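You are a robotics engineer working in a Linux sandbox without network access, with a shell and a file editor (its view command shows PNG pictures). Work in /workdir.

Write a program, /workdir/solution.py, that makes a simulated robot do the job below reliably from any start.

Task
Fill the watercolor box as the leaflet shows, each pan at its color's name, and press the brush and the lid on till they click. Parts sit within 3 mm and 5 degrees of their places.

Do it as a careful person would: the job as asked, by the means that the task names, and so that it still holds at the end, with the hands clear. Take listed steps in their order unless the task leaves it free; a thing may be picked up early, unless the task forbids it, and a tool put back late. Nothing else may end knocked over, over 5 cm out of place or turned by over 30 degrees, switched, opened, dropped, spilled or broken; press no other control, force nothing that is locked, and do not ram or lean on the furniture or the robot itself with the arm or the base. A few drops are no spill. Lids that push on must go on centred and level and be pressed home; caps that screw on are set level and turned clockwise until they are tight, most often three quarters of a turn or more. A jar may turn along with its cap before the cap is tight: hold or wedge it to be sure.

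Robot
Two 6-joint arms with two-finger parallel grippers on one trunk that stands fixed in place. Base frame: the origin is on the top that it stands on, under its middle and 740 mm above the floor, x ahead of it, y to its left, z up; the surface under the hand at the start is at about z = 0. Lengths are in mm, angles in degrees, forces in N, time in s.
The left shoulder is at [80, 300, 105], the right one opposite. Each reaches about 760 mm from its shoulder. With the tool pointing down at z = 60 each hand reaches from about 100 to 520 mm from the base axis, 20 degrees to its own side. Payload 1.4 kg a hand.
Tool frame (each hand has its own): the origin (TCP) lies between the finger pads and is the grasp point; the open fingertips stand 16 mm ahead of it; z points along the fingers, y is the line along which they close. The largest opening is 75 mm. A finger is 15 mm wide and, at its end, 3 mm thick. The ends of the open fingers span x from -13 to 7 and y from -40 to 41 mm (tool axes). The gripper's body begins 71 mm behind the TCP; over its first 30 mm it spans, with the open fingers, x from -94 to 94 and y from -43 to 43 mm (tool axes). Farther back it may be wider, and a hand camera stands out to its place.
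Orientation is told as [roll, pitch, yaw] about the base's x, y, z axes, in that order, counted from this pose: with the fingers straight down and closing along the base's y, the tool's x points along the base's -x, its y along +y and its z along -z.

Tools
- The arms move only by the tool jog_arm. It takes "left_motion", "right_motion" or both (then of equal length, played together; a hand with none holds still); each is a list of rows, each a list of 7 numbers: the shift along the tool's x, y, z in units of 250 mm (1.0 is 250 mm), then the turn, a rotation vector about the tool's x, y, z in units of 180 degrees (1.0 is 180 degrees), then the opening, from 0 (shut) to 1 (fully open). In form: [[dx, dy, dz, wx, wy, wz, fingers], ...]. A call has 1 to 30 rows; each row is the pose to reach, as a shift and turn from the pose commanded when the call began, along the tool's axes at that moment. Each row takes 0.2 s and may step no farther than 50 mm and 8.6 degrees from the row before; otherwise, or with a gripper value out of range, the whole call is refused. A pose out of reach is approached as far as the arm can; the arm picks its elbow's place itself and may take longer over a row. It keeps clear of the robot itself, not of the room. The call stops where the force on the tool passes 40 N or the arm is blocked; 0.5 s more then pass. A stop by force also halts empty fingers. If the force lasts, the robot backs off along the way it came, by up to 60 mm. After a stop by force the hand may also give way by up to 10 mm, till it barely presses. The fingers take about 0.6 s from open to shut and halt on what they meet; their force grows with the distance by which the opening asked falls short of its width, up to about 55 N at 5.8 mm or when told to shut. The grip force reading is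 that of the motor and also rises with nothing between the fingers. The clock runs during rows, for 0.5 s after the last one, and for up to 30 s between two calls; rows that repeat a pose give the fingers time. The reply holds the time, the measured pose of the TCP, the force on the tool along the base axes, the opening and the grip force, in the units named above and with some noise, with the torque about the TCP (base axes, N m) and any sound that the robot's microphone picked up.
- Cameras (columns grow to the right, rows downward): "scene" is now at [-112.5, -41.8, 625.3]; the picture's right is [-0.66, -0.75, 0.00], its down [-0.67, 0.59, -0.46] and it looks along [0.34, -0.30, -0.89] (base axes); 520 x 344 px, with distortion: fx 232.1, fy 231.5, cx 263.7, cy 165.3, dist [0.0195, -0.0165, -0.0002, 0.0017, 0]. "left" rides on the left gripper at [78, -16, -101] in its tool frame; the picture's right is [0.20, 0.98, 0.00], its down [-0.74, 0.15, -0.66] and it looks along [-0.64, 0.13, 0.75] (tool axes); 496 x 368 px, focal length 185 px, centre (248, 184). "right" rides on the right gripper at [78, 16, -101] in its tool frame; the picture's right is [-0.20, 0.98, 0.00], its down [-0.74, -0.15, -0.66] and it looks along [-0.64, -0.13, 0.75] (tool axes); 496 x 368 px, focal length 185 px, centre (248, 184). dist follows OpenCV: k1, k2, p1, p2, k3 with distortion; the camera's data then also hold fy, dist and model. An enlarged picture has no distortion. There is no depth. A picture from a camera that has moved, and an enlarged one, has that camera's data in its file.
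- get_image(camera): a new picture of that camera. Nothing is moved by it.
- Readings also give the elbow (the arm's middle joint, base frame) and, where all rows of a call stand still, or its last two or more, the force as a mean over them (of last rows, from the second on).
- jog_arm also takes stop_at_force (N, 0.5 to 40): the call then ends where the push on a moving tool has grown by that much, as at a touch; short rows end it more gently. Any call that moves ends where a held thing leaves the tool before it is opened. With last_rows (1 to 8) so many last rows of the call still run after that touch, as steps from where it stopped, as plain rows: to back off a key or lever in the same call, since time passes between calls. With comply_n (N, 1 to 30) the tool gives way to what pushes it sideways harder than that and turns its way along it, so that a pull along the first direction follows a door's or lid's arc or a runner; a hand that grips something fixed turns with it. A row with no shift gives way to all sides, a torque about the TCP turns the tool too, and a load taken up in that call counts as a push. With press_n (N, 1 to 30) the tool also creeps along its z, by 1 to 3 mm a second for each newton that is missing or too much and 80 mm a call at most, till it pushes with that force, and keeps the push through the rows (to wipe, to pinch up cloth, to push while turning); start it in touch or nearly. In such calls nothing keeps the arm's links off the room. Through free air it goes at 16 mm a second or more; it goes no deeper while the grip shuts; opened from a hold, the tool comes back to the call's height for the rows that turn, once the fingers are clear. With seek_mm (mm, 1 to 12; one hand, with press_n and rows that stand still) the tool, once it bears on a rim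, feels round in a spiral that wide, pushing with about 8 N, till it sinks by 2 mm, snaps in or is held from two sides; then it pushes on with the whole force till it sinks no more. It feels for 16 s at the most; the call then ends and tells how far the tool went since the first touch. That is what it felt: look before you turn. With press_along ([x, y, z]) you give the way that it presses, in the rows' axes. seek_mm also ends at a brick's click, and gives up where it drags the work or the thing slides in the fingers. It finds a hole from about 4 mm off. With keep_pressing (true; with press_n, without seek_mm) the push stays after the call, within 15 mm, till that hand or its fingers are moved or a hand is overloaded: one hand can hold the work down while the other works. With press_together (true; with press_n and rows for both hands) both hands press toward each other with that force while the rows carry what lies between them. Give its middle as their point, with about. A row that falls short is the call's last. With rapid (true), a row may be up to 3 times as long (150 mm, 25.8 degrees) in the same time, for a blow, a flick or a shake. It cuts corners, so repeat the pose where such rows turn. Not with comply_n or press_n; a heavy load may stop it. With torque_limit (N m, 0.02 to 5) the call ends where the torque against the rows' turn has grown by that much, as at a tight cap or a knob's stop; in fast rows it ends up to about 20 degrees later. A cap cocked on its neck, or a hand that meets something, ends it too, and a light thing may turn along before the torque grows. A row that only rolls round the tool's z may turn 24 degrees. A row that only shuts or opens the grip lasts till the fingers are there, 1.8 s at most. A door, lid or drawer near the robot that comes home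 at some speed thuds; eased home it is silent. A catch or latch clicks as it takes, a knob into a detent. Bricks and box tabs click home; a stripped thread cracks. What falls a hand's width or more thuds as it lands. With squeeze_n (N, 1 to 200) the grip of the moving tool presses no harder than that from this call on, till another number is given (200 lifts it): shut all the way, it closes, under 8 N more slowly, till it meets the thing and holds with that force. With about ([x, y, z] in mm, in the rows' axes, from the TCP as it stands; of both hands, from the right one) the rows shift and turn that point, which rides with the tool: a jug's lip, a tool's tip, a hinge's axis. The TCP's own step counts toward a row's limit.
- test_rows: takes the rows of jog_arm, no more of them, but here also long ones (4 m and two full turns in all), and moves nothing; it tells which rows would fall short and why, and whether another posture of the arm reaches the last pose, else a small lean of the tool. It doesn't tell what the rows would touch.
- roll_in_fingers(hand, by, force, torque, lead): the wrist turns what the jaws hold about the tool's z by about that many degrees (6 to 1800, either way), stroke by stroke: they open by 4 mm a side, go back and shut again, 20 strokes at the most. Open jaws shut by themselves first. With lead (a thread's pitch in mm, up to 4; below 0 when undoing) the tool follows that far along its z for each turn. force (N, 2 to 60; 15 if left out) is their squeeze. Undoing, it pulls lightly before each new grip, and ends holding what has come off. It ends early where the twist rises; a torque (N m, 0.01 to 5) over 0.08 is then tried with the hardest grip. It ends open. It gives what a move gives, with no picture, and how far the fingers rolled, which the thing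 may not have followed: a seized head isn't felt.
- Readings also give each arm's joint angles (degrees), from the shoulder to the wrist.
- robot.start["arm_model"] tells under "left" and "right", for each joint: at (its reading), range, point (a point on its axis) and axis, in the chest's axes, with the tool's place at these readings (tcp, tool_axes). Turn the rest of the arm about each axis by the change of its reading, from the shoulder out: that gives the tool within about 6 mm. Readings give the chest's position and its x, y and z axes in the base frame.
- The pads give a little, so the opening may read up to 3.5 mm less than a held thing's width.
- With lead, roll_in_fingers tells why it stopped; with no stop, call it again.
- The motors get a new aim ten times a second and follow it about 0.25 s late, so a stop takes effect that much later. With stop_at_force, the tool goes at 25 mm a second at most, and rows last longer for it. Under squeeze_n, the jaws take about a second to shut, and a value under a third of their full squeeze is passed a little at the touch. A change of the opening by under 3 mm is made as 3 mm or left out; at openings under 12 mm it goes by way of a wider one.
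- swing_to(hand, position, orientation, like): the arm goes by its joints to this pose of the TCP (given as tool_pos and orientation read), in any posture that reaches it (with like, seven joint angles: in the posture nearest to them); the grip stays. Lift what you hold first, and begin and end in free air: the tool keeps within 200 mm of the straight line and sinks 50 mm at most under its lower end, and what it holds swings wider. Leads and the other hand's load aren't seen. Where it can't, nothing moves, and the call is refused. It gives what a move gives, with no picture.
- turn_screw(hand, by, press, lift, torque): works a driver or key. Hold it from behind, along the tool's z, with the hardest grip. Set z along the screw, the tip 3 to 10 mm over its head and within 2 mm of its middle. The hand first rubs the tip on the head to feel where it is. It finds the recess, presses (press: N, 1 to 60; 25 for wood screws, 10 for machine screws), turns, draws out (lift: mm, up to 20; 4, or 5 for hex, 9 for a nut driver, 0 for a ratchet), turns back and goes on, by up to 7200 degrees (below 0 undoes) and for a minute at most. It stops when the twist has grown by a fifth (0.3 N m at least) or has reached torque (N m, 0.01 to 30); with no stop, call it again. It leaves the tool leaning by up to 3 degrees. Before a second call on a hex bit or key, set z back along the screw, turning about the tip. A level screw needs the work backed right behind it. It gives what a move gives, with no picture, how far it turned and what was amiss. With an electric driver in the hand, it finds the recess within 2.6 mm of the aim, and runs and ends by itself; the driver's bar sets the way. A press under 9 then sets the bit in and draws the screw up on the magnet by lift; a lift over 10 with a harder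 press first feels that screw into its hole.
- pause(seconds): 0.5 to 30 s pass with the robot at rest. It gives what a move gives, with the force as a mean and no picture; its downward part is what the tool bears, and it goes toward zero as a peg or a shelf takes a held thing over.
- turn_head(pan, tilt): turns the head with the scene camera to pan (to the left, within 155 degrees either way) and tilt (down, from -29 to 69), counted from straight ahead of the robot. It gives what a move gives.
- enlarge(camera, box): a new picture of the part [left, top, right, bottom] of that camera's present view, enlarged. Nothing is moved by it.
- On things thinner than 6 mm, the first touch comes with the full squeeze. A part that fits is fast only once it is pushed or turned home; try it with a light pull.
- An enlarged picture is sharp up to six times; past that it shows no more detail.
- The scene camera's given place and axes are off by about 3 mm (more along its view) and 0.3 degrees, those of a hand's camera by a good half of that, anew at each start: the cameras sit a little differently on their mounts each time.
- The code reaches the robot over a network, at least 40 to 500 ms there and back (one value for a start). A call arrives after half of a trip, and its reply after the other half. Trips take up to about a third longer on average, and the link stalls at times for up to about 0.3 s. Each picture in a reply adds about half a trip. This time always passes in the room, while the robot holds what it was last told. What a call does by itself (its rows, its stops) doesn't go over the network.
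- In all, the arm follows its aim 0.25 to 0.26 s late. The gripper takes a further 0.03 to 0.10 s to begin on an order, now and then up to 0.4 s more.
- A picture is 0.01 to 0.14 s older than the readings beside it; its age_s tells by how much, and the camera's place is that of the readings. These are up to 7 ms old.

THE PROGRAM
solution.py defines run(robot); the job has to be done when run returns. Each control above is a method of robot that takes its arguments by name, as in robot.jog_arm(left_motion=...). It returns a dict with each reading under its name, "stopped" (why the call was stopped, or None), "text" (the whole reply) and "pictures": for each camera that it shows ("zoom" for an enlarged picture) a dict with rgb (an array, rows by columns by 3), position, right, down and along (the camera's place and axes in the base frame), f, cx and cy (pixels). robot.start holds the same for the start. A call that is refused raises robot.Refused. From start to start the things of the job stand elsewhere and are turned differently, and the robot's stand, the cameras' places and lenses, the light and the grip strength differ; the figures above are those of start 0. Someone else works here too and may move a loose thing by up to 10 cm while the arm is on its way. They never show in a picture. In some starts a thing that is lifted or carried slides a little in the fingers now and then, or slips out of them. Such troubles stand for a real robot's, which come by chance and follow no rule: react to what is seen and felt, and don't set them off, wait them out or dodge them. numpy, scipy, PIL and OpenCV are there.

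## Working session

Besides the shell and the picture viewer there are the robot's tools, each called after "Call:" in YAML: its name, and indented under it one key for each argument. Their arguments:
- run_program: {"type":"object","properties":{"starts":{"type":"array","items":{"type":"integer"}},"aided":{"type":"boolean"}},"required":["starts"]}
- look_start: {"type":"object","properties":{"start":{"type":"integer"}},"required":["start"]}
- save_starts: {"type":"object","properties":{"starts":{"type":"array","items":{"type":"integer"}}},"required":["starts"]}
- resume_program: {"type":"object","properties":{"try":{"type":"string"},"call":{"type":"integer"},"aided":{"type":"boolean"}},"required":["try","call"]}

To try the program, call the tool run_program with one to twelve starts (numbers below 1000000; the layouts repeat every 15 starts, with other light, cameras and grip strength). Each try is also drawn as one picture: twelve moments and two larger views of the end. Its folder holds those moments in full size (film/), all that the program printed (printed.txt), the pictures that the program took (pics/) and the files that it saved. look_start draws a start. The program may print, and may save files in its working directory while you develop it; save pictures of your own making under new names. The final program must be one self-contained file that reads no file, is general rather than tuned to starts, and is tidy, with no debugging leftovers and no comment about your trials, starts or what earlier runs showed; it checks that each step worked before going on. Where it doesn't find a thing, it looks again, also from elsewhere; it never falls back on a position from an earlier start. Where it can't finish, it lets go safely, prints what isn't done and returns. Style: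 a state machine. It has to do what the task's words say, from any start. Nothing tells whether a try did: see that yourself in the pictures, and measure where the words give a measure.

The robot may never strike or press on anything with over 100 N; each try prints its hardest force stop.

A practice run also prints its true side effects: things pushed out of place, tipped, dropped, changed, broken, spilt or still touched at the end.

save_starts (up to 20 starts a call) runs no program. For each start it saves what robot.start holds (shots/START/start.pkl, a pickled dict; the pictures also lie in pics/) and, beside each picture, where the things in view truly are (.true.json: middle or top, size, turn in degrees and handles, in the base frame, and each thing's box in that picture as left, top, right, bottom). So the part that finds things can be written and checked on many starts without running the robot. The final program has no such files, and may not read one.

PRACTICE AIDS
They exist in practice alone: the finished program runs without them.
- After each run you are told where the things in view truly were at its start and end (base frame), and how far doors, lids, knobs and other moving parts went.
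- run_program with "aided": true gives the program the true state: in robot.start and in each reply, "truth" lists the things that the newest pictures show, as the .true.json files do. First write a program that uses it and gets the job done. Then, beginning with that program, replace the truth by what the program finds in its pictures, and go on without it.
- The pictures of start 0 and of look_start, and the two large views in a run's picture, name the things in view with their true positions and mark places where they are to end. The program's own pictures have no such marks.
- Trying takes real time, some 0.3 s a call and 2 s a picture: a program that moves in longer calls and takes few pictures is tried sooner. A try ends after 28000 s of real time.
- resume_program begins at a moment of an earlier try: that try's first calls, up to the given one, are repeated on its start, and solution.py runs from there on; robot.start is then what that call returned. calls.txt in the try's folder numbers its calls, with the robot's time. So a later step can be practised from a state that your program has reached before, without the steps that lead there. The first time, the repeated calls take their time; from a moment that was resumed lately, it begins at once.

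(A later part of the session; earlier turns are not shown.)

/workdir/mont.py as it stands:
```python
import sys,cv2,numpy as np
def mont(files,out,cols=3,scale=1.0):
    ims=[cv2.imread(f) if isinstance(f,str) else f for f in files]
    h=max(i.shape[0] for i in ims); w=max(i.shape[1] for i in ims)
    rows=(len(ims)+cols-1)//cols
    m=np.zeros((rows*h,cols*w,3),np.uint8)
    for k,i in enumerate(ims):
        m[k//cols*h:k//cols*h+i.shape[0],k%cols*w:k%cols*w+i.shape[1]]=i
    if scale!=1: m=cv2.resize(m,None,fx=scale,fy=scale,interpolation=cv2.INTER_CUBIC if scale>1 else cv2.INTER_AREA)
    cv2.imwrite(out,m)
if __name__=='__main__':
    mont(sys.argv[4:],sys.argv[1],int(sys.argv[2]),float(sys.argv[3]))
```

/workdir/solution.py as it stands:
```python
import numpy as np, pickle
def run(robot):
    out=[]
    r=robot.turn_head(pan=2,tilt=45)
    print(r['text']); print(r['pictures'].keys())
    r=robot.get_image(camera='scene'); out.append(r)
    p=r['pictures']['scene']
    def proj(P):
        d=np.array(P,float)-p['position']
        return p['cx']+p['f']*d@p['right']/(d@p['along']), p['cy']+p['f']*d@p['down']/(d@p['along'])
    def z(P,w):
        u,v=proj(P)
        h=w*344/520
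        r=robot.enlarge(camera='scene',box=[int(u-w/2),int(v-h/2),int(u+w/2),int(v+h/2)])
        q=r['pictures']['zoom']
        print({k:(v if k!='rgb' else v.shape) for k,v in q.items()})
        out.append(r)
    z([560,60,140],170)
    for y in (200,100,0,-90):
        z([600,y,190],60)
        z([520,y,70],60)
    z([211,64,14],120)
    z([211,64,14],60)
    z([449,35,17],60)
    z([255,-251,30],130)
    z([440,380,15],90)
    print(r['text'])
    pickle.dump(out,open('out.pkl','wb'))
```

View /workdir/pics/a.png

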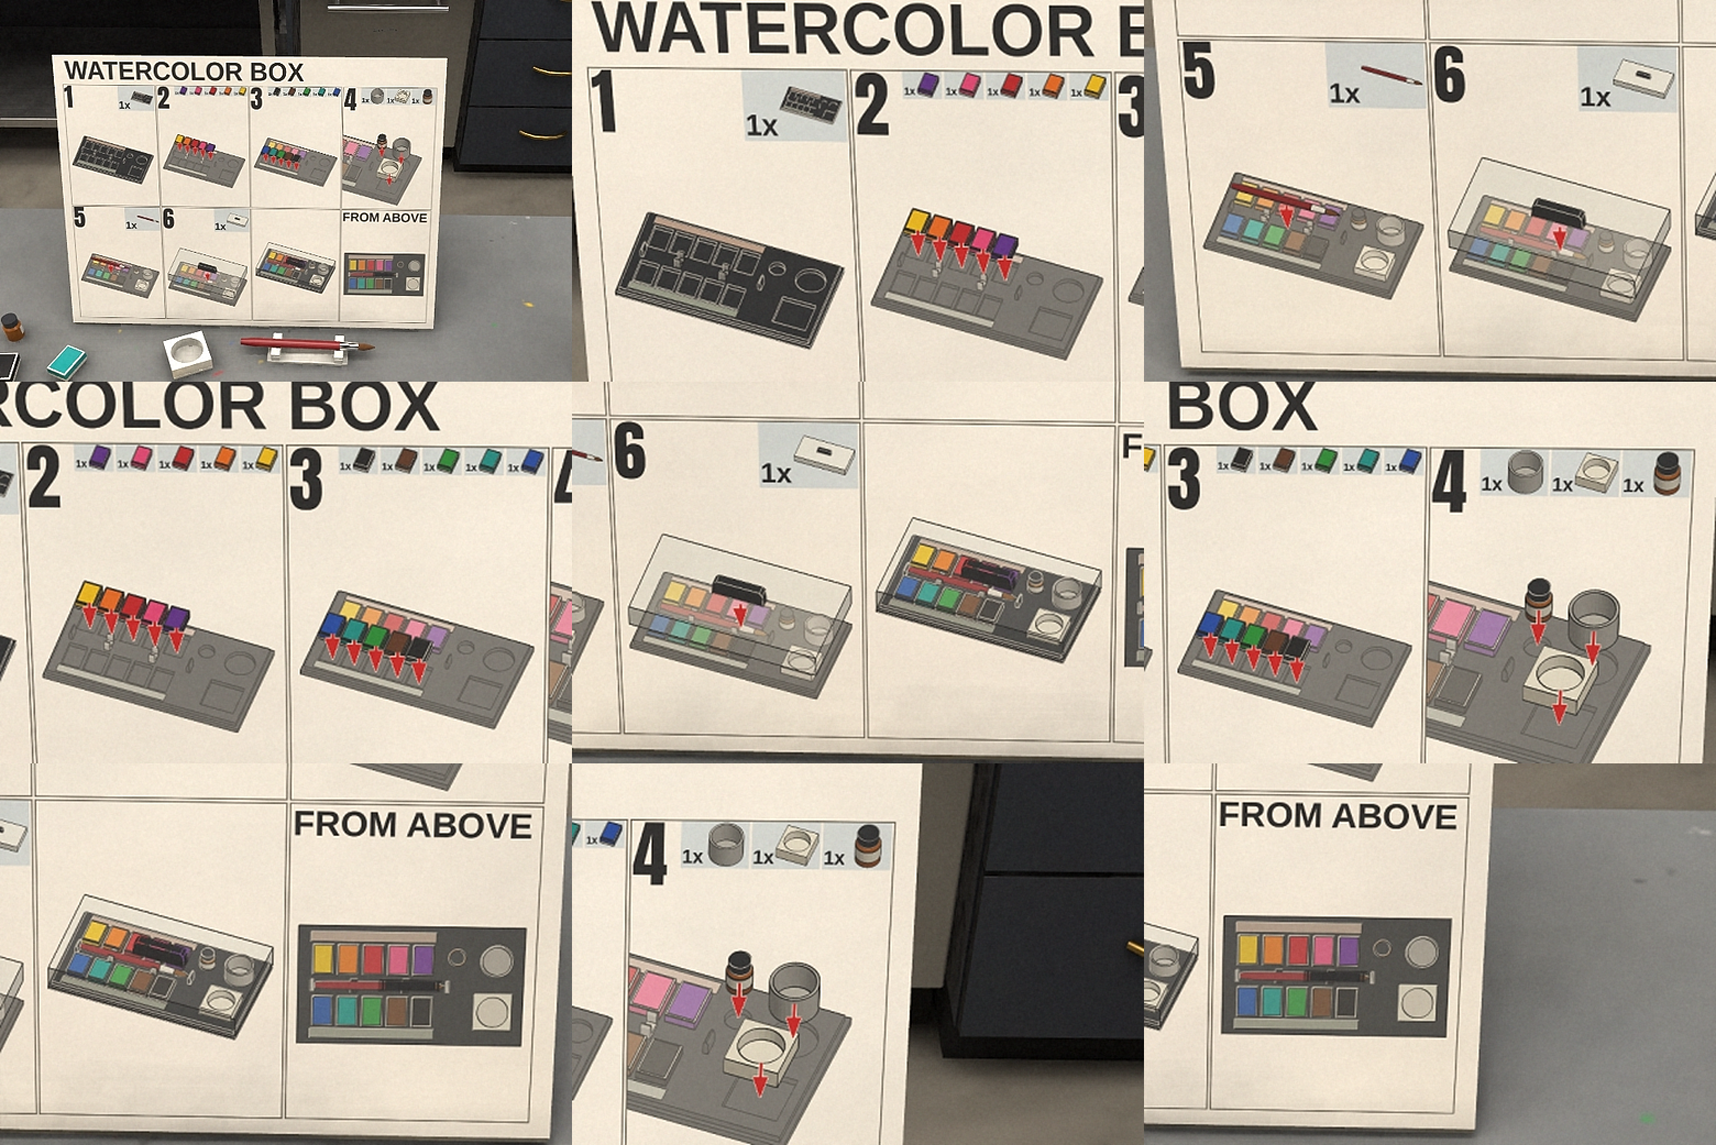

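View /workdir/pics/b.png

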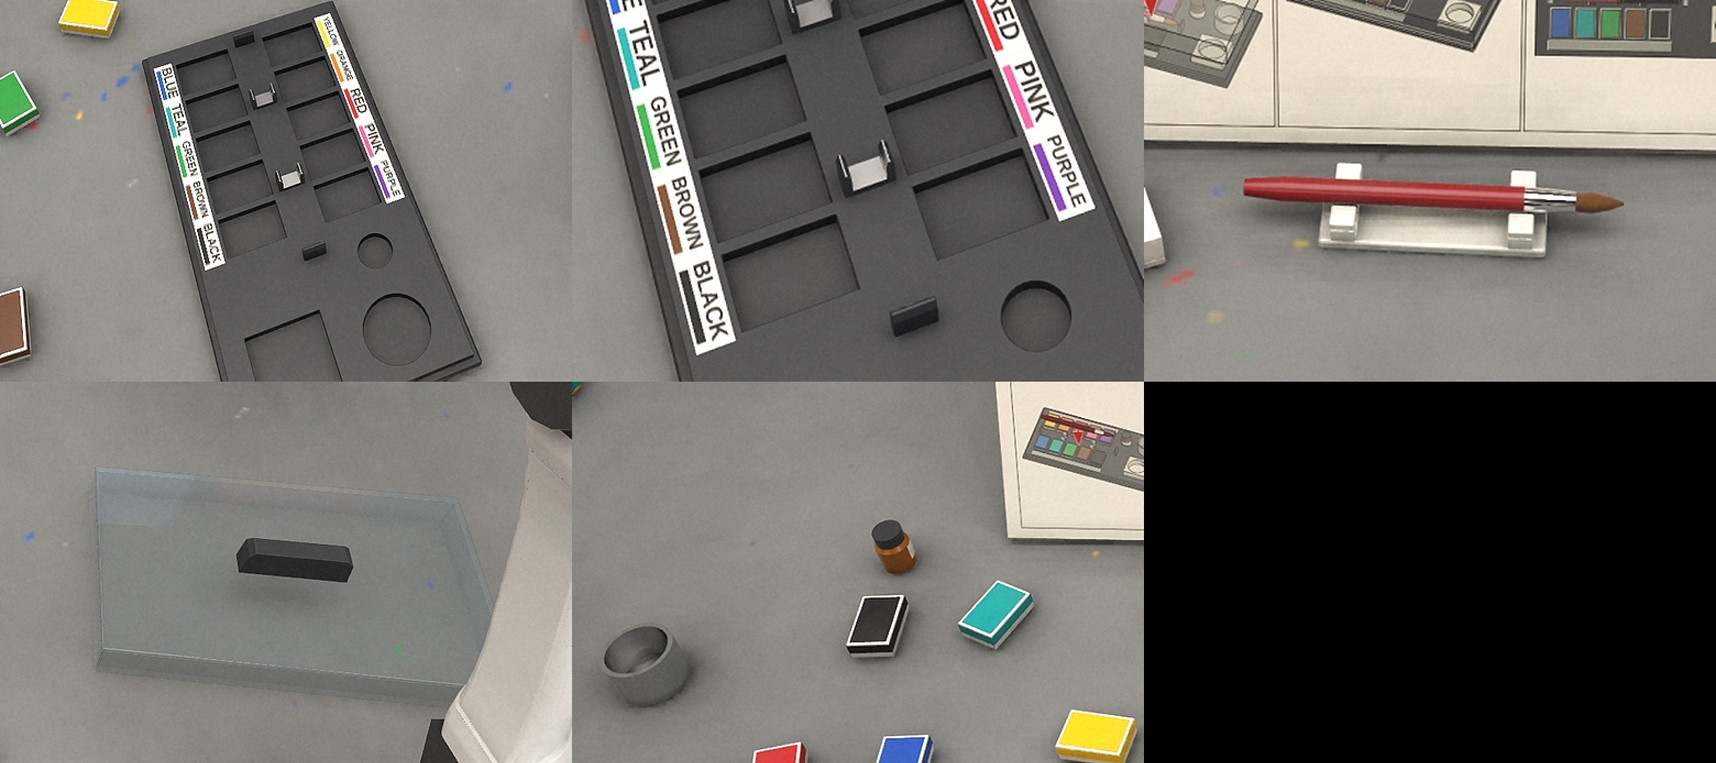

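View /workdir/runs/003_start5/film.png

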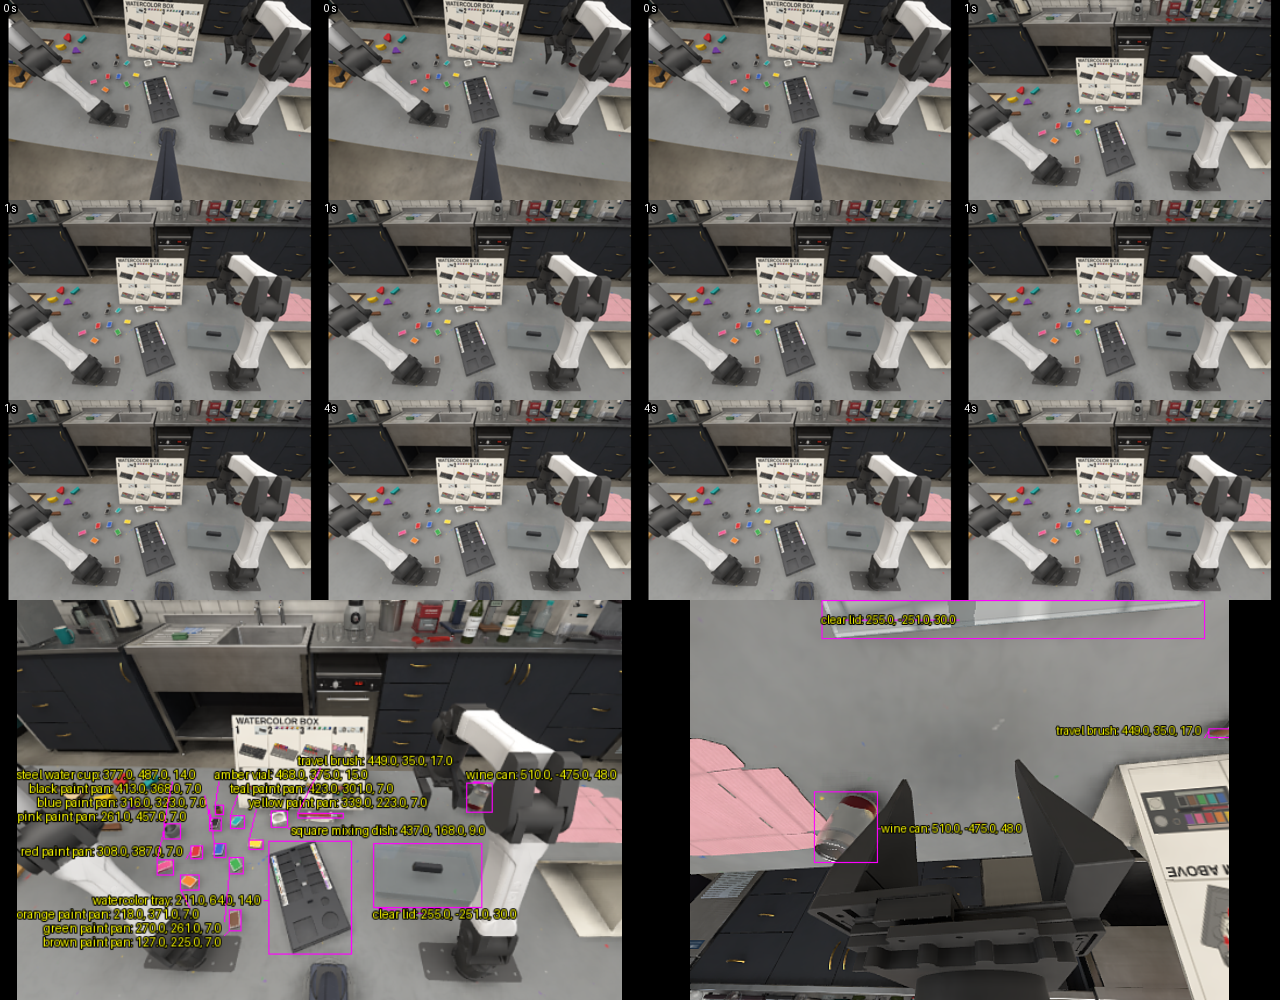

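```bash
mkdir -p /workdir/dev; cd /workdir/dev; cat > kin.py <<'EOF'
import numpy as np
from scipy.spatial.transform import Rotation
SIDE={'left':1,'right':-1}
def rot(axis,deg):
    return Rotation.from_rotvec(np.radians(deg)*np.asarray(axis,float)).as_matrix()
def pose(R=None,p=(0,0,0)):
    T=np.eye(4)
    if R is not None: T[:3,:3]=R
    T[:3,3]=p
    return T
X,Y,Z=np.eye(3)
DOWN=np.diag([-1.,1,-1])
def from_reading(p,rpy):
    return pose(Rotation.from_euler('xyz',rpy,degrees=True).as_matrix()@DOWN,p)
def to_rpy(T):
    return Rotation.from_matrix(T[:3,:3]@DOWN).as_euler('xyz',degrees=True)
def tool(p,yaw=0,lean=0):
    return pose(rot(Z,yaw)@rot(Y,-lean)@DOWN,p)
def q6(hand,j):
    s=-SIDE[hand]
    return np.array([s*j[0],j[1],j[3],j[4],s*(j[5]-90),s*j[6]])
def frames(hand,q):
    T1=pose(rot(Z,q[0]),(60,300*SIDE[hand],105))
    T2=T1@pose(rot(Y,q[1]),(20,0,0))
    T3=T2@pose(rot(Y,q[2]),(0,0,264))
    T4=T3@pose(rot(Y,q[3]),(-60,0,245))
    T5=T4@pose(rot(X,q[4]),(0,0,74))
    T6=T5@pose(rot(Z,q[5]),(0,0,0))
    return [T1,T2,T3,T4,T5,T6,T6@pose(None,(44,0,166.5))]
def fk(hand,q): return frames(hand,q)[-1]
def ik(hand,T):
    W=T[:3,3]-44*T[:3,0]-166.5*T[:3,2]-np.array([60,300*SIDE[hand],105])
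    a=np.arctan2(W[1],W[0])
    R=rot(Z,-np.degrees(a))@T[:3,:3]
    pitch=np.arctan2(R[0,2],R[2,2])%(2*np.pi)
    q5=-np.arcsin(R[1,2]); q6_=np.arctan2(R[1,0],R[1,1])
    r=np.hypot(W[0],W[1])-20-74*np.sin(pitch); h=W[2]-74*np.cos(pitch)
    L=np.hypot(60,245); c=(r*r+h*h-264**2-L*L)/(2*264*L)
    if abs(c)>1: return None
    e=np.arccos(c); q2=np.arctan2(r,h)-np.arctan2(L*np.sin(e),264+L*c); q3=e+np.arctan2(60,245)
    return np.degrees([a,q2,q3,pitch-q2-q3,q5,q6_])
EOF
python3 -c "
from kin import *
import pickle
for s in range(0,15,2):
    d=pickle.load(open(f'../shots/{s}/start.pkl','rb'))
    for h in SIDE:
        q=q6(h,d[h+'_joint angles']); T=fk(h,q); Tr=from_reading(d[h+'_tool_pos'],d[h+'_orientation'])
        print(s,h,np.round(T[:3,3]-Tr[:3,3],1),np.round(to_rpy(T)-d[h+'_orientation'],1),np.round(ik(h,Tr)-q,1))
"
cat > exp1.py <<'EOF'
import time,pickle
class Log:
    def __init__(s,robot): s.r=robot; s.log=[('start',{},robot.start,0)]; s.last=robot.start
    def __getattr__(s,n):
        def f(**k):
            t=time.time(); r=getattr(s.r,n)(**k); s.log.append((n,k,r,time.time()-t))
            if 'left_tool_pos' in r: s.last=r
            return r
        return f
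    def save(s): pickle.dump(s.log,open('log.pkl','wb'))
def read(R,h): return from_reading(R.last[h+'_tool_pos'],R.last[h+'_orientation'])
def rows_to(A,B,g,step=40,ang=7):
    D=np.linalg.inv(A)@B; rv=Rotation.from_matrix(D[:3,:3]).as_rotvec(degrees=True)
    n=int(max(1,np.ceil(np.linalg.norm(D[:3,3])/step),np.ceil(np.linalg.norm(rv)/ang)))
    return [list(D[:3,3]*k/n/250)+list(rv*k/n/180)+[g] for k in range(1,n+1)]
def go(R,h,B,g=1.0,**k):
    r=R.jog_arm(**{h+'_motion':rows_to(read(R,h),B,g)},**k)
    T=read(R,h)
    print(h,'err',np.round(T[:3,3]-B[:3,3],1),np.round(Rotation.from_matrix(T[:3,:3]@B[:3,:3].T).as_rotvec(degrees=True),1),r[h+'_ft_force'],r['stopped'],'t',r['t'],'real %.1f'%R.log[-1][3],list(r['pictures']))
    return r
def proj(p,P):
    d=np.array(P,float)-p['position']
    return p['cx']+p['f']*d@p['right']/(d@p['along']), p['cy']+p['f']*d@p['down']/(d@p['along'])
def zoom(R,cam,p,P,w):
    u,v=proj(p,P); H,W=p['rgb'].shape[:2]; h=w*H/W
    u=np.clip(u,w/2,W-w/2); v=np.clip(v,h/2,H-h/2)
    return R.enlarge(camera=cam,box=[int(u-w/2),int(v-h/2),int(u+w/2),int(v+h/2)])
EOF
cat kin.py exp1.py > ../solution.py; cat >> ../solution.py <<'EOF'
def run(robot):
    R=Log(robot)
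    h='right'
    p=robot.start['pictures']['scene']
    for yaw in (0,90,-90):
        go(R,h,tool((300,-20,110),yaw+50))
        go(R,h,tool((300,-20,110),yaw+50))
        zoom(R,'scene',p,(300,-20,190),130)
    for P,yaw in [((330,-260,100),0),((330,-260,50),0),((330,-370,50),0),((290,-370,60),-90),((290,-260,60),-90),((290,-260,60),90),((290,-380,60),90),((270,-260,45),0)]:
        for i in range(3): go(R,h,tool(P,yaw))
        r=R.get_image(camera=h); print('real',R.log[-1][3])
        for b in ([60,0,248,140],[248,0,436,140],[60,110,248,250],[248,110,436,250]):
            R.enlarge(camera=h,box=b)
    print(R.log[-2][2]['text']); print(R.log[-2][2].keys())
    R.save()
EOF
```

```text
0 left [-0.1  0.4 -0.1] [-0.  0.  0.] [-0.1  0.  -0.1  0.  -0.  -0.1]
0 right [ 0.  -0.  -0.2] [ 0.  0. -0.] [ 0.   0.  -0.1  0.1  0.   0. ]
2 left [ 0.1 -0.1 -0.3] [-0.   0.1 -0.1] [ 0.  -0.1 -0.   0.   0.  -0.1]
2 right [-0.1 -0.3 -0.6] [-0.   0.1 -0.1] [ 0.1 -0.1 -0.   0.  -0.  -0. ]
4 left [ 0.2  0.3 -0.3] [ 0.  -0.1  0.1] [-0.   0.  -0.1  0.1  0.   0.1]
4 right [-0.3  0.2 -0.2] [0.  0.1 0.1] [-0.  -0.  -0.  -0.1  0.   0.1]
6 left [ 0.4  0.  -0.1] [-0. -0. -0.] [ 0.  -0.1  0.1 -0.  -0.   0. ]
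6 right [-0.3 -0.1 -0.7] [0.  0.1 0. ] [ 0.  -0.  -0.2  0.1  0.   0. ]
8 left [ 0.1 -0.3 -0.4] [0. 0. 0.] [ 0.  -0.  -0.1  0.1  0.   0. ]
8 right [-0.2  0.3 -0.4] [-0.   0.1 -0. ] [-0. -0. -0. -0.  0. -0.]
10 left [ 0.2 -0.2 -0.5] [-0.1 -0.1  0. ] [ 0.   0.  -0.1  0.1 -0.1  0. ]
10 right [-0.  -0.2  0.2] [ 0.  -0.1  0. ] [ 0.   0.1 -0.1  0.1  0.   0. ]
12 left [ 0.2 -0.2  0.1] [-0.  -0.1  0. ] [ 0.   0.  -0.   0.1 -0.   0. ]
12 right [-0.3 -0.1 -0.1] [0. 0. 0.] [ 0.   0.1 -0.1  0.1  0.   0. ]
14 left [ 0.3 -0.3 -0.1] [-0.  0. -0.] [ 0.  -0.1  0.1 -0.  -0.   0. ]
14 right [-0.2  0.1 -0.1] [ 0.   0.  -0.1] [-0.   0.1 -0.1  0.   0.  -0.1]
```

Call:
run_program:
  starts: [0]
  aided: true

```text
start 0: the program ran to its end; ended at 87 s after 73 calls; force stops 0; side effects: none; picture: runs/004_start0/film.png
truly, at the start (base frame, mm): watercolor tray middle [293.0, -309.0, 14.0], turned -90.0 degrees; yellow paint pan middle [185.0, 10.0, 7.0], turned -116.0 degrees; orange paint pan middle [109.0, -27.0, 7.0], turned -58.0 degrees; red paint pan middle [260.0, -6.0, 7.0], turned 47.0 degrees; pink paint pan middle [267.0, 71.0, 7.0], turned 133.0 degrees; purple paint pan middle [109.0, 43.0, 7.0], turned 160.0 degrees; blue paint pan middle [439.0, -116.0, 7.0], turned -81.0 degrees; teal paint pan middle [318.0, -84.0, 7.0], turned -160.0 degrees; green paint pan middle [189.0, -204.0, 7.0], turned 171.0 degrees; brown paint pan middle [224.0, -95.0, 7.0], turned 74.0 degrees; black paint pan middle [372.0, -134.0, 7.0], turned -128.0 degrees; amber vial middle [147.0, -271.0, 15.0], turned 74.0 degrees; steel water cup middle [432.0, -270.0, 14.0], turned -76.0 degrees; square mixing dish middle [419.0, 50.0, 9.0], turned -57.0 degrees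; travel brush middle [430.0, -419.0, 17.0], turned -75.0 degrees; clear lid middle [208.0, -689.0, 30.0], turned 37.0 degrees
truly, at the end (base frame, mm): watercolor tray middle [293.0, -309.0, 14.0], turned -90.0 degrees; yellow paint pan middle [185.0, 10.0, 7.0], turned -116.0 degrees; orange paint pan middle [109.0, -27.0, 7.0], turned -58.0 degrees; red paint pan middle [260.0, -6.0, 7.0], turned 47.0 degrees; pink paint pan middle [267.0, 71.0, 7.0], turned 133.0 degrees; purple paint pan middle [109.0, 43.0, 7.0], turned 160.0 degrees; blue paint pan middle [439.0, -116.0, 7.0], turned -81.0 degrees; teal paint pan middle [318.0, -84.0, 7.0], turned -160.0 degrees; green paint pan middle [189.0, -204.0, 7.0], turned 171.0 degrees; brown paint pan middle [224.0, -95.0, 7.0], turned 74.0 degrees; black paint pan middle [372.0, -134.0, 7.0], turned -128.0 degrees; amber vial middle [147.0, -271.0, 15.0], turned 74.0 degrees; steel water cup middle [432.0, -270.0, 14.0], turned -76.0 degrees; square mixing dish middle [419.0, 50.0, 9.0], turned -57.0 degrees; travel brush middle [430.0, -419.0, 17.0], turned -75.0 degrees; clear lid middle [208.0, -689.0, 30.0], turned 37.0 degrees
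0.4, 1.7, -0.2] None t 11.8 real 4.2 []
right err [-0.8  0.9 -0.1] [ 1.00e-01 -4.00e-01 -1.48e+02] [-2.4, -0.8, -0.4] None t 13.1 real 2.4 []
right err [6.6 3.  0.8] [ 0.  -0.1  2. ] [-3.1, -0.9, -1.6] None t 19.9 real 8.5 []
right err [-0.1 -0.5 -0.4] [ 0.   0.1 -0.2] [3.1, 1.2, 0.8] None t 21.0 real 2.3 []
right err [ 0.1  0.  -0.1] [ 0.   0.1 -0.2] [-0.2, 0.1, -0.6] None t 22.2 real 1.4 []
real 1.497922420501709
right err [0.1 0.6 0.7] [ 0.  -0.1  0.2] [2.3, 0.0, 1.3] None t 27.1 real 3.2 []
right err [-0.3 -0.2  0.2] [0. 0. 0.] [-0.9, -0.2, -0.5] None t 28.3 real 1.8 []
right err [ 0.2 -0.1 -0.5] [0. 0. 0.] [-1.6, -0.1, 0.4] None t 29.5 real 1.3 []
real 1.5367026329040527
right err [-0.1 -1.3 -0.1] [-0.3 -0.1 -0. ] [-1.0, 1.1, -0.7] None t 34.5 real 2.1 []
right err [ 0.7  0.2 -0.2] [ 0.2 -0.2 -0.1] [-2.1, 0.2, 0.2] None t 35.7 real 1.6 []
right err [ 0.6  0.  -0.2] [ 0.2 -0.3 -0.1] [-0.1, -0.5, 0.3] None t 37.0 real 2.1 []
real 1.4582152366638184
right err [-0.5  0.3  0.7] [-0.1  0.2  0.3] [2.2, -1.0, 0.0] None t 44.1 real 3.1 []
right err [-0.3  0.3  0.5] [-0.2  0.2 -0. ] [1.5, 0.2, 0.1] None t 45.3 real 1.8 []
right err [-0.4  0.3 -0.7] [ 0.2  0.  -0. ] [1.1, -0.7, 0.3] None t 46.4 real 0.9 []
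real 1.6654942035675049
right err [-0.2 -0.4  0.9] [ 0.2 -0.1 -0. ] [-2.8, -1.9, -1.8] None t 51.6 real 1.8 []
right err [ 0.4  0.1 -0.6] [0.2 0.1 0. ] [-0.9, -0.1, -0.4] None t 52.8 real 0.9 []
right err [ 0.1  0.6 -0.1] [-0.3  0.2  0.1] [-0.2, -0.9, -0.5] None t 54.0 real 0.9 []
real 1.449843168258667
right err [ 0.2 -0.8  0.2] [-0.  -0.4 -0.6] [2.5, 0.0, 0.9] None t 63.7 real 6.5 []
right err [0.3 0.1 0.3] [-0.1  0.2  0.2] [-0.8, -1.4, -0.3] None t 64.8 real 1.7 []
right err [0.5 0.  0.4] [-0.1  0.1  0.1] [-0.9, -0.2, -0.3] None t 66.0 real 1.2 []
real 2.4440712928771973
right err [-0.6 -1.6 -0.6] [-0.1 -0.1  0. ] [-2.2, 0.9, -2.2] None t 71.4 real 2.6 []
right err [0.6 0.1 0.2] [-0.1 -0.2  0.1] [-2.0, -0.3, -0.4] None t 72.6 real 1.0 []
right err [-0.6  0.7 -0.5] [-0.1  0.2  0.2] [-2.3, 0.3, -0.6] None t 73.8 real 1.3 []
real 1.6368017196655273
right err [0.2 1.2 1.3] [0.7 0.  0.1] [0.2, -1.2, 1.3] None t 80.8 real 3.5 []
right err [0.  0.1 0.3] [ 0.1 -0.  -0.4] [0.8, -0.3, 0.7] None t 82.0 real 2.0 []
right err [-0.2 -0.3 -0.7] [-0.5  0.2  0. ] [-1.7, -1.4, -0.2] None t 83.2 real 1.4 []
real 1.3764827251434326
2.63 times; it has an f, cx and cy of its own
dict_keys(['stopped', 'text', '2.63 times; it has an f, cx and cy of its own', 'truth', 'pictures'])
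```

```bash
cd /workdir; cat runs/*_start0/printed.txt | cut -c1-200
```

```text
right err [0.4 0.2 0. ] [ 0.1  0.  -0.1] [-3.5, -5.0, -2.5] None t 2.4 real 2.8 []
right err [0.1 0.4 0.2] [ 0.2 -0.1  0. ] [-1.6, -2.8, -1.2] None t 3.5 real 1.0 []
right err [-1.  -1.3 -0.9] [-0.3  0.3 -0.2] [-1.1, -1.6, -0.6] None t 7.8 real 4.6 []
right err [0.3 0.2 0.7] [0.  0.  0.1] [-1.0, -2.3, -1.1] None t 9.0 real 2.7 []
right err [-0.8  0.4 -0.1] [   0.2   -0.5 -148. ] [0.4, 1.7, -0.2] None t 11.8 real 4.2 []
right err [-0.8  0.9 -0.1] [ 1.00e-01 -4.00e-01 -1.48e+02] [-2.4, -0.8, -0.4] None t 13.1 real 2.4 []
right err [6.6 3.  0.8] [ 0.  -0.1  2. ] [-3.1, -0.9, -1.6] None t 19.9 real 8.5 []
right err [-0.1 -0.5 -0.4] [ 0.   0.1 -0.2] [3.1, 1.2, 0.8] None t 21.0 real 2.3 []
right err [ 0.1  0.  -0.1] [ 0.   0.1 -0.2] [-0.2, 0.1, -0.6] None t 22.2 real 1.4 []
real 1.497922420501709
right err [0.1 0.6 0.7] [ 0.  -0.1  0.2] [2.3, 0.0, 1.3] None t 27.1 real 3.2 []
right err [-0.3 -0.2  0.2] [0. 0. 0.] [-0.9, -0.2, -0.5] None t 28.3 real 1.8 []
right err [ 0.2 -0.1 -0.5] [0. 0. 0.] [-1.6, -0.1, 0.4] None t 29.5 real 1.3 []
real 1.5367026329040527
right err [-0.1 -1.3 -0.1] [-0.3 -0.1 -0. ] [-1.0, 1.1, -0.7] None t 34.5 real 2.1 []
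right err [ 0.7  0.2 -0.2] [ 0.2 -0.2 -0.1] [-2.1, 0.2, 0.2] None t 35.7 real 1.6 []
right err [ 0.6  0.  -0.2] [ 0.2 -0.3 -0.1] [-0.1, -0.5, 0.3] None t 37.0 real 2.1 []
real 1.4582152366638184
right err [-0.5  0.3  0.7] [-0.1  0.2  0.3] [2.2, -1.0, 0.0] None t 44.1 real 3.1 []
right err [-0.3  0.3  0.5] [-0.2  0.2 -0. ] [1.5, 0.2, 0.1] None t 45.3 real 1.8 []
right err [-0.4  0.3 -0.7] [ 0.2  0.  -0. ] [1.1, -0.7, 0.3] None t 46.4 real 0.9 []
real 1.6654942035675049
right err [-0.2 -0.4  0.9] [ 0.2 -0.1 -0. ] [-2.8, -1.9, -1.8] None t 51.6 real 1.8 []
right err [ 0.4  0.1 -0.6] [0.2 0.1 0. ] [-0.9, -0.1, -0.4] None t 52.8 real 0.9 []
right err [ 0.1  0.6 -0.1] [-0.3  0.2  0.1] [-0.2, -0.9, -0.5] None t 54.0 real 0.9 []
real 1.449843168258667
right err [ 0.2 -0.8  0.2] [-0.  -0.4 -0.6] [2.5, 0.0, 0.9] None t 63.7 real 6.5 []
right err [0.3 0.1 0.3] [-0.1  0.2  0.2] [-0.8, -1.4, -0.3] None t 64.8 real 1.7 []
right err [0.5 0.  0.4] [-0.1  0.1  0.1] [-0.9, -0.2, -0.3] None t 66.0 real 1.2 []
real 2.4440712928771973
right err [-0.6 -1.6 -0.6] [-0.1 -0.1  0. ] [-2.2, 0.9, -2.2] None t 71.4 real 2.6 []
right err [0.6 0.1 0.2] [-0.1 -0.2  0.1] [-2.0, -0.3, -0.4] None t 72.6 real 1.0 []
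right err [-0.6  0.7 -0.5] [-0.1  0.2  0.2] [-2.3, 0.3, -0.6] None t 73.8 real 1.3 []
real 1.6368017196655273
right err [0.2 1.2 1.3] [0.7 0.  0.1] [0.2, -1.2, 1.3] None t 80.8 real 3.5 []
right err [0.  0.1 0.3] [ 0.1 -0.  -0.4] [0.8, -0.3, 0.7] None t 82.0 real 2.0 []
right err [-0.2 -0.3 -0.7] [-0.5  0.2  0. ] [-1.7, -1.4, -0.2] None t 83.2 real 1.4 []
real 1.3764827251434326
2.63 times; it has an f, cx and cy of its own
dict_keys(['stopped', 'text', '2.63 times; it has an f, cx and cy of its own', 'truth', 'pictures'])
```

```bash
cd /workdir; ls runs/004_start0/pics/*.png | tr '\n' ' ' | sed 's#runs/004_start0/pics/##g'; python3 mont.py pics/a.png 3 1.1 $(ls runs/004_start0/pics/*zoom*.png | head -3) $(ls runs/004_start0/pics/*right*.png | tail -8)
```

```text
000_left.png 000_right.png 000_scene.png 003_zoom.png 007_zoom.png 011_zoom.png 016_right.png 017_zoom.png 018_zoom.png 019_zoom.png 020_zoom.png 025_right.png 026_zoom.png 028_zoom.png 029_zoom.png 030_zoom.png 035_right.png 036_zoom.png 037_zoom.png 038_zoom.png 039_zoom.png 044_right.png 045_zoom.png 046_zoom.png 047_zoom.png 048_zoom.png 053_right.png 054_zoom.png 056_zoom.png 057_zoom.png 058_zoom.png 063_right.png 064_zoom.png 065_zoom.png 066_zoom.png 068_zoom.png 073_right.png 074_zoom.png 075_zoom.png 076_zoom.png 077_zoom.png 082_right.png 083_zoom.png 084_zoom.png 085_zoom.png 087_zoom.png 
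```

View /workdir/pics/a.png

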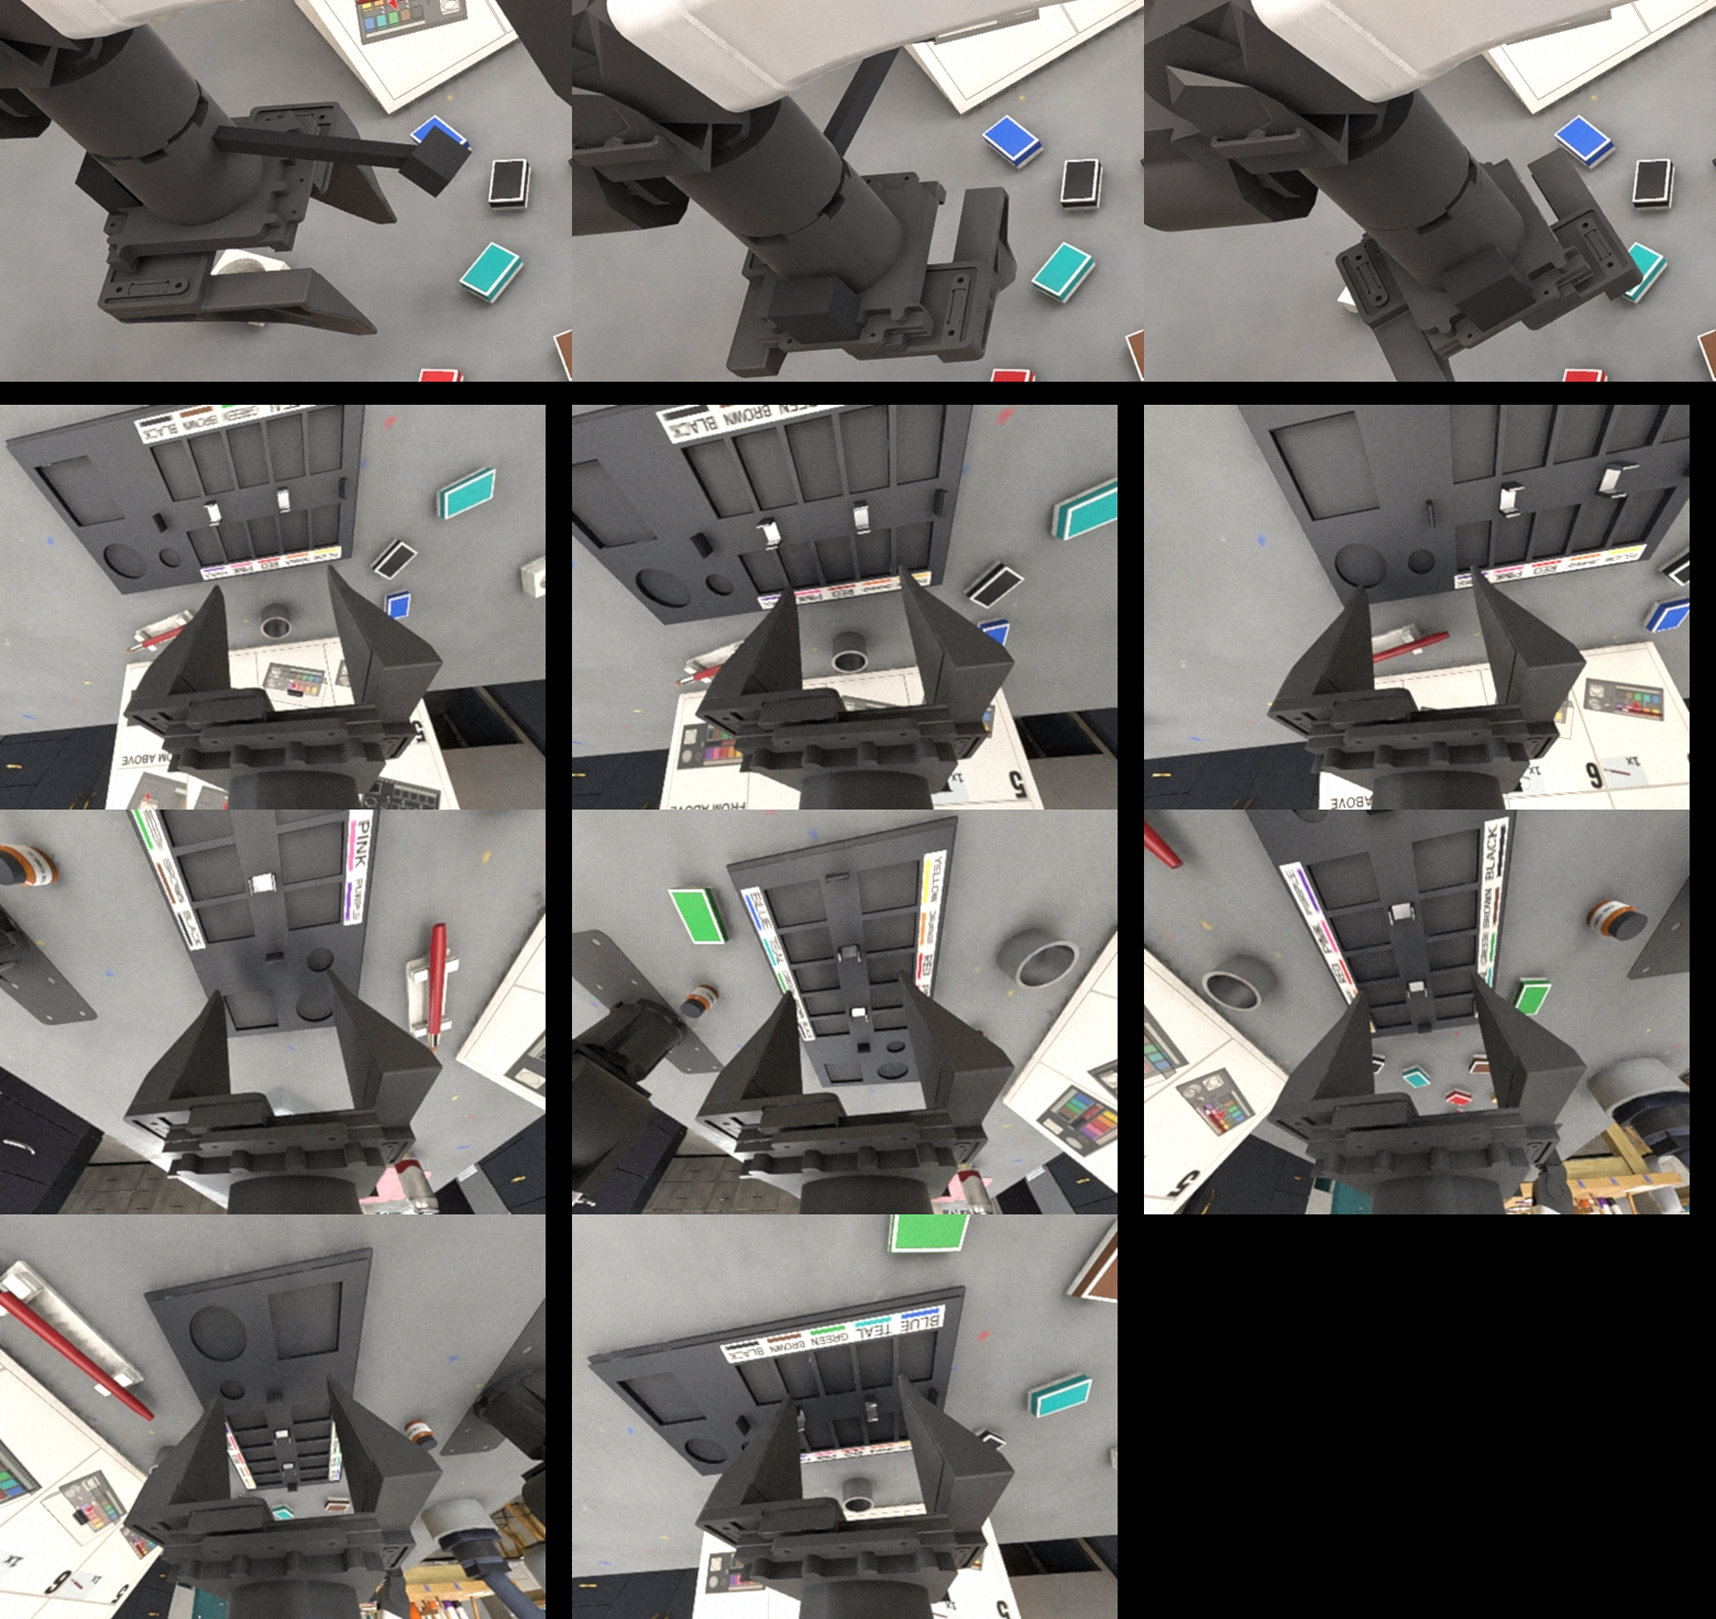

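```bash
cd /workdir; P=runs/004_start0/pics; python3 mont.py pics/a.png 3 1.15 $P/026_zoom.png $P/028_zoom.png $P/029_zoom.png $P/030_zoom.png $P/036_zoom.png $P/037_zoom.png $P/074_zoom.png $P/075_zoom.png $P/084_zoom.png
```

```text
(no output)
```

View /workdir/pics/a.png

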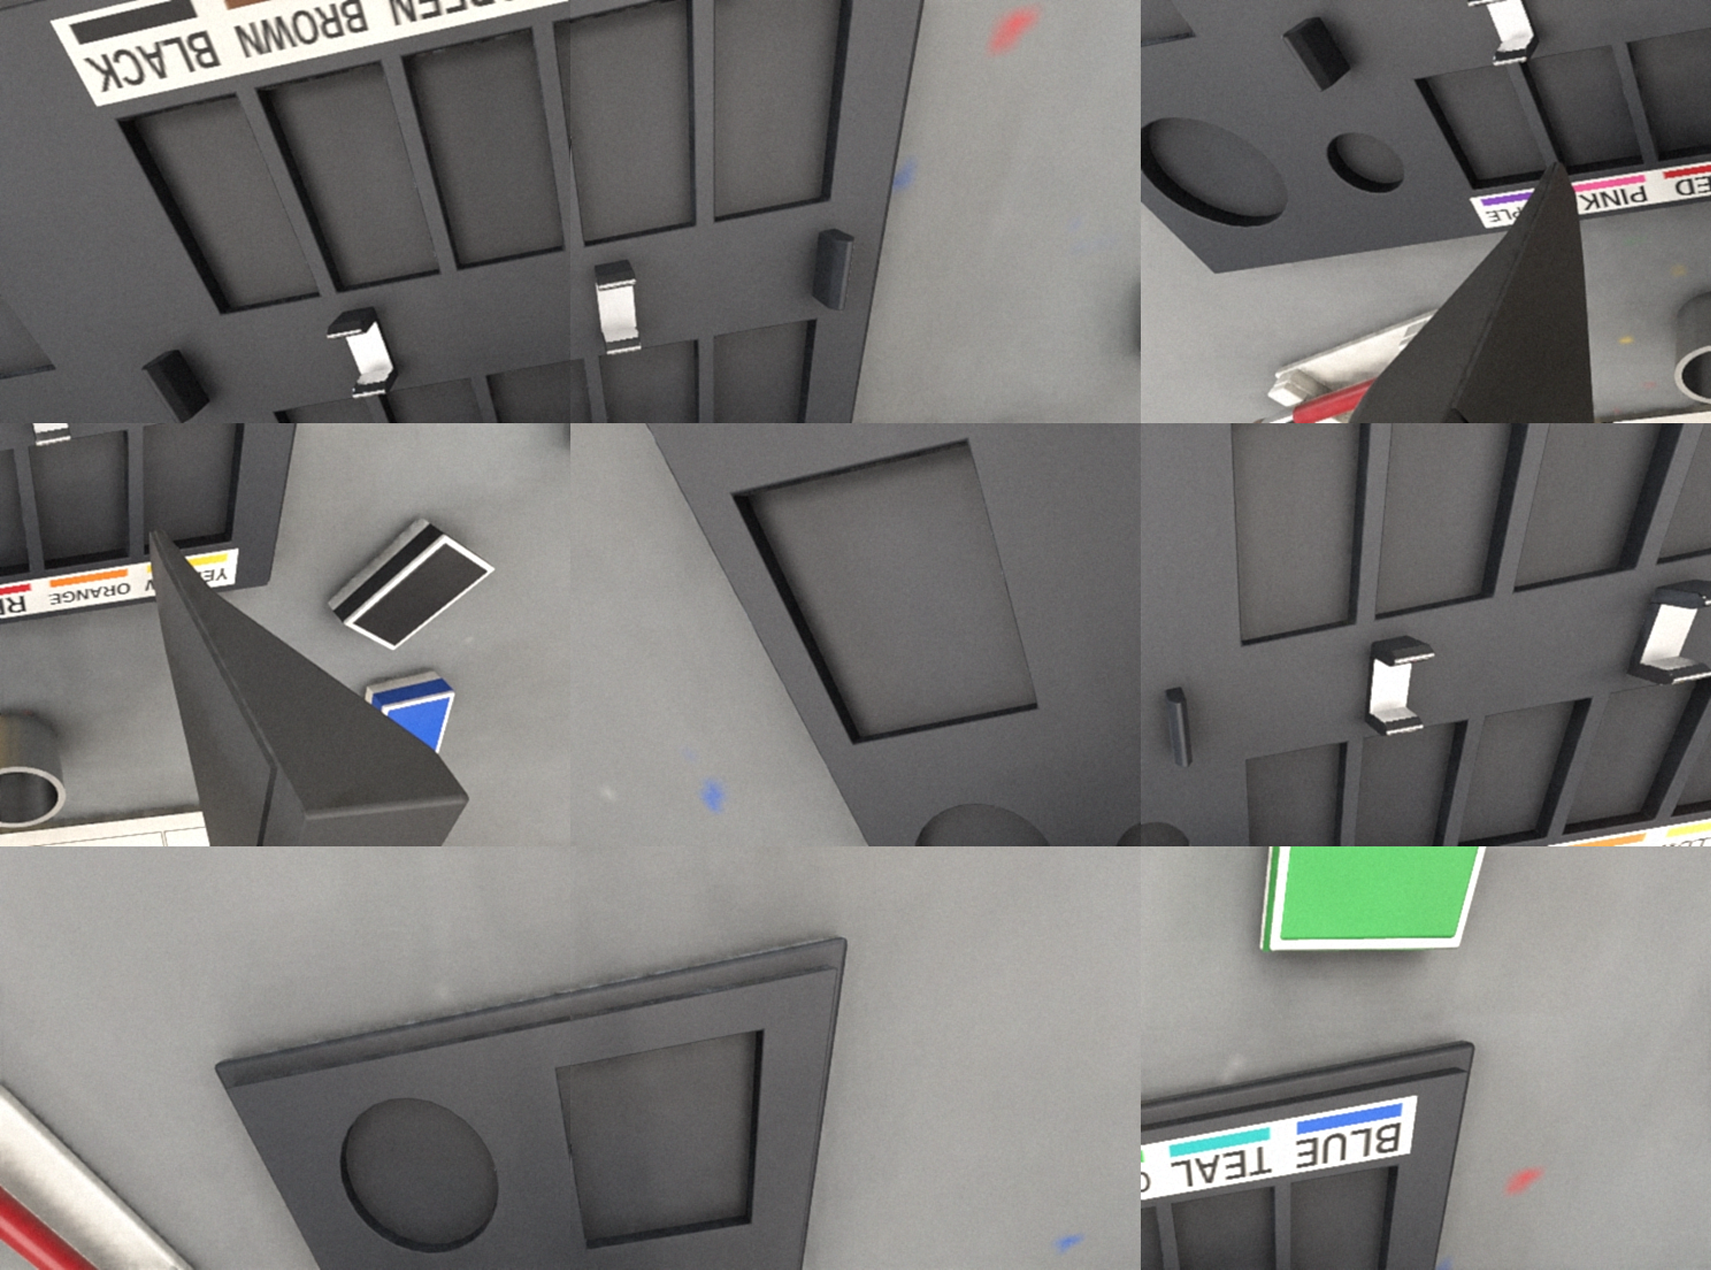

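```bash
cd /workdir/dev; cat > util.py <<'EOF'
import numpy as np,cv2,pickle,sys,glob
sys.path.insert(0,'/workdir')
from mont import mont
from kin import *
def campose(p):
    R=np.array([p['right'],p['down'],p['along']]).T
    U,_,V=np.linalg.svd(R)
    return pose(U@V,p['position'])
def project(p,Tco,P):
    Q=P@Tco[:3,:3].T+Tco[:3,3]
    return np.stack([p['cx']+p['f']*Q[...,0]/Q[...,2],p['cy']+p.get('fy',p['f'])*Q[...,1]/Q[...,2]],-1)
def rectify(p,Tco,z,xr,yr,s,grid=10,gain=1.0):
    xs=np.arange(xr[0],xr[1],1/s); ys=np.arange(yr[1],yr[0],-1/s)
    G=np.stack(list(np.meshgrid(xs,ys))+[np.full((len(ys),len(xs)),z)],-1)
    uv=(project(p,Tco,G)-0.5).astype(np.float32)
    im=cv2.remap(p['rgb'][:,:,::-1],uv[...,0],uv[...,1],cv2.INTER_CUBIC)
    im=np.clip(255*(im/255.)**(1/gain),0,255).astype(np.uint8)
    if grid:
        for x in range(int(np.ceil(xr[0]/grid))*grid,int(xr[1]),grid):
            for y in range(int(np.ceil(yr[0]/grid))*grid,int(yr[1]),grid):
                cv2.circle(im,(int(round((x-xr[0])*s)),int(round((yr[1]-y)*s))),1,(0,255,255) if x%50 and y%50 else (0,0,255),-1)
            cv2.putText(im,str(x),(int((x-xr[0])*s)-10,12),0,0.35,(255,0,0))
        for y in range(int(np.ceil(yr[0]/grid))*grid,int(yr[1]),grid): cv2.putText(im,str(y),(0,int((yr[1]-y)*s)+4),0,0.35,(255,0,0))
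    return im
EOF
python3 -c "
from util import *
o=pickle.load(open('../runs/003_start5/out.pkl','rb'))
p=o[10]['pictures']['zoom']
T=np.linalg.inv(campose(p))@pose(rot(Z,-158),(211,64,0))
cv2.imwrite('../pics/a.png',rectify(p,T,12,(-145,145),(-85,85),5,gain=1.5))
"
```

```text
(no output)
```

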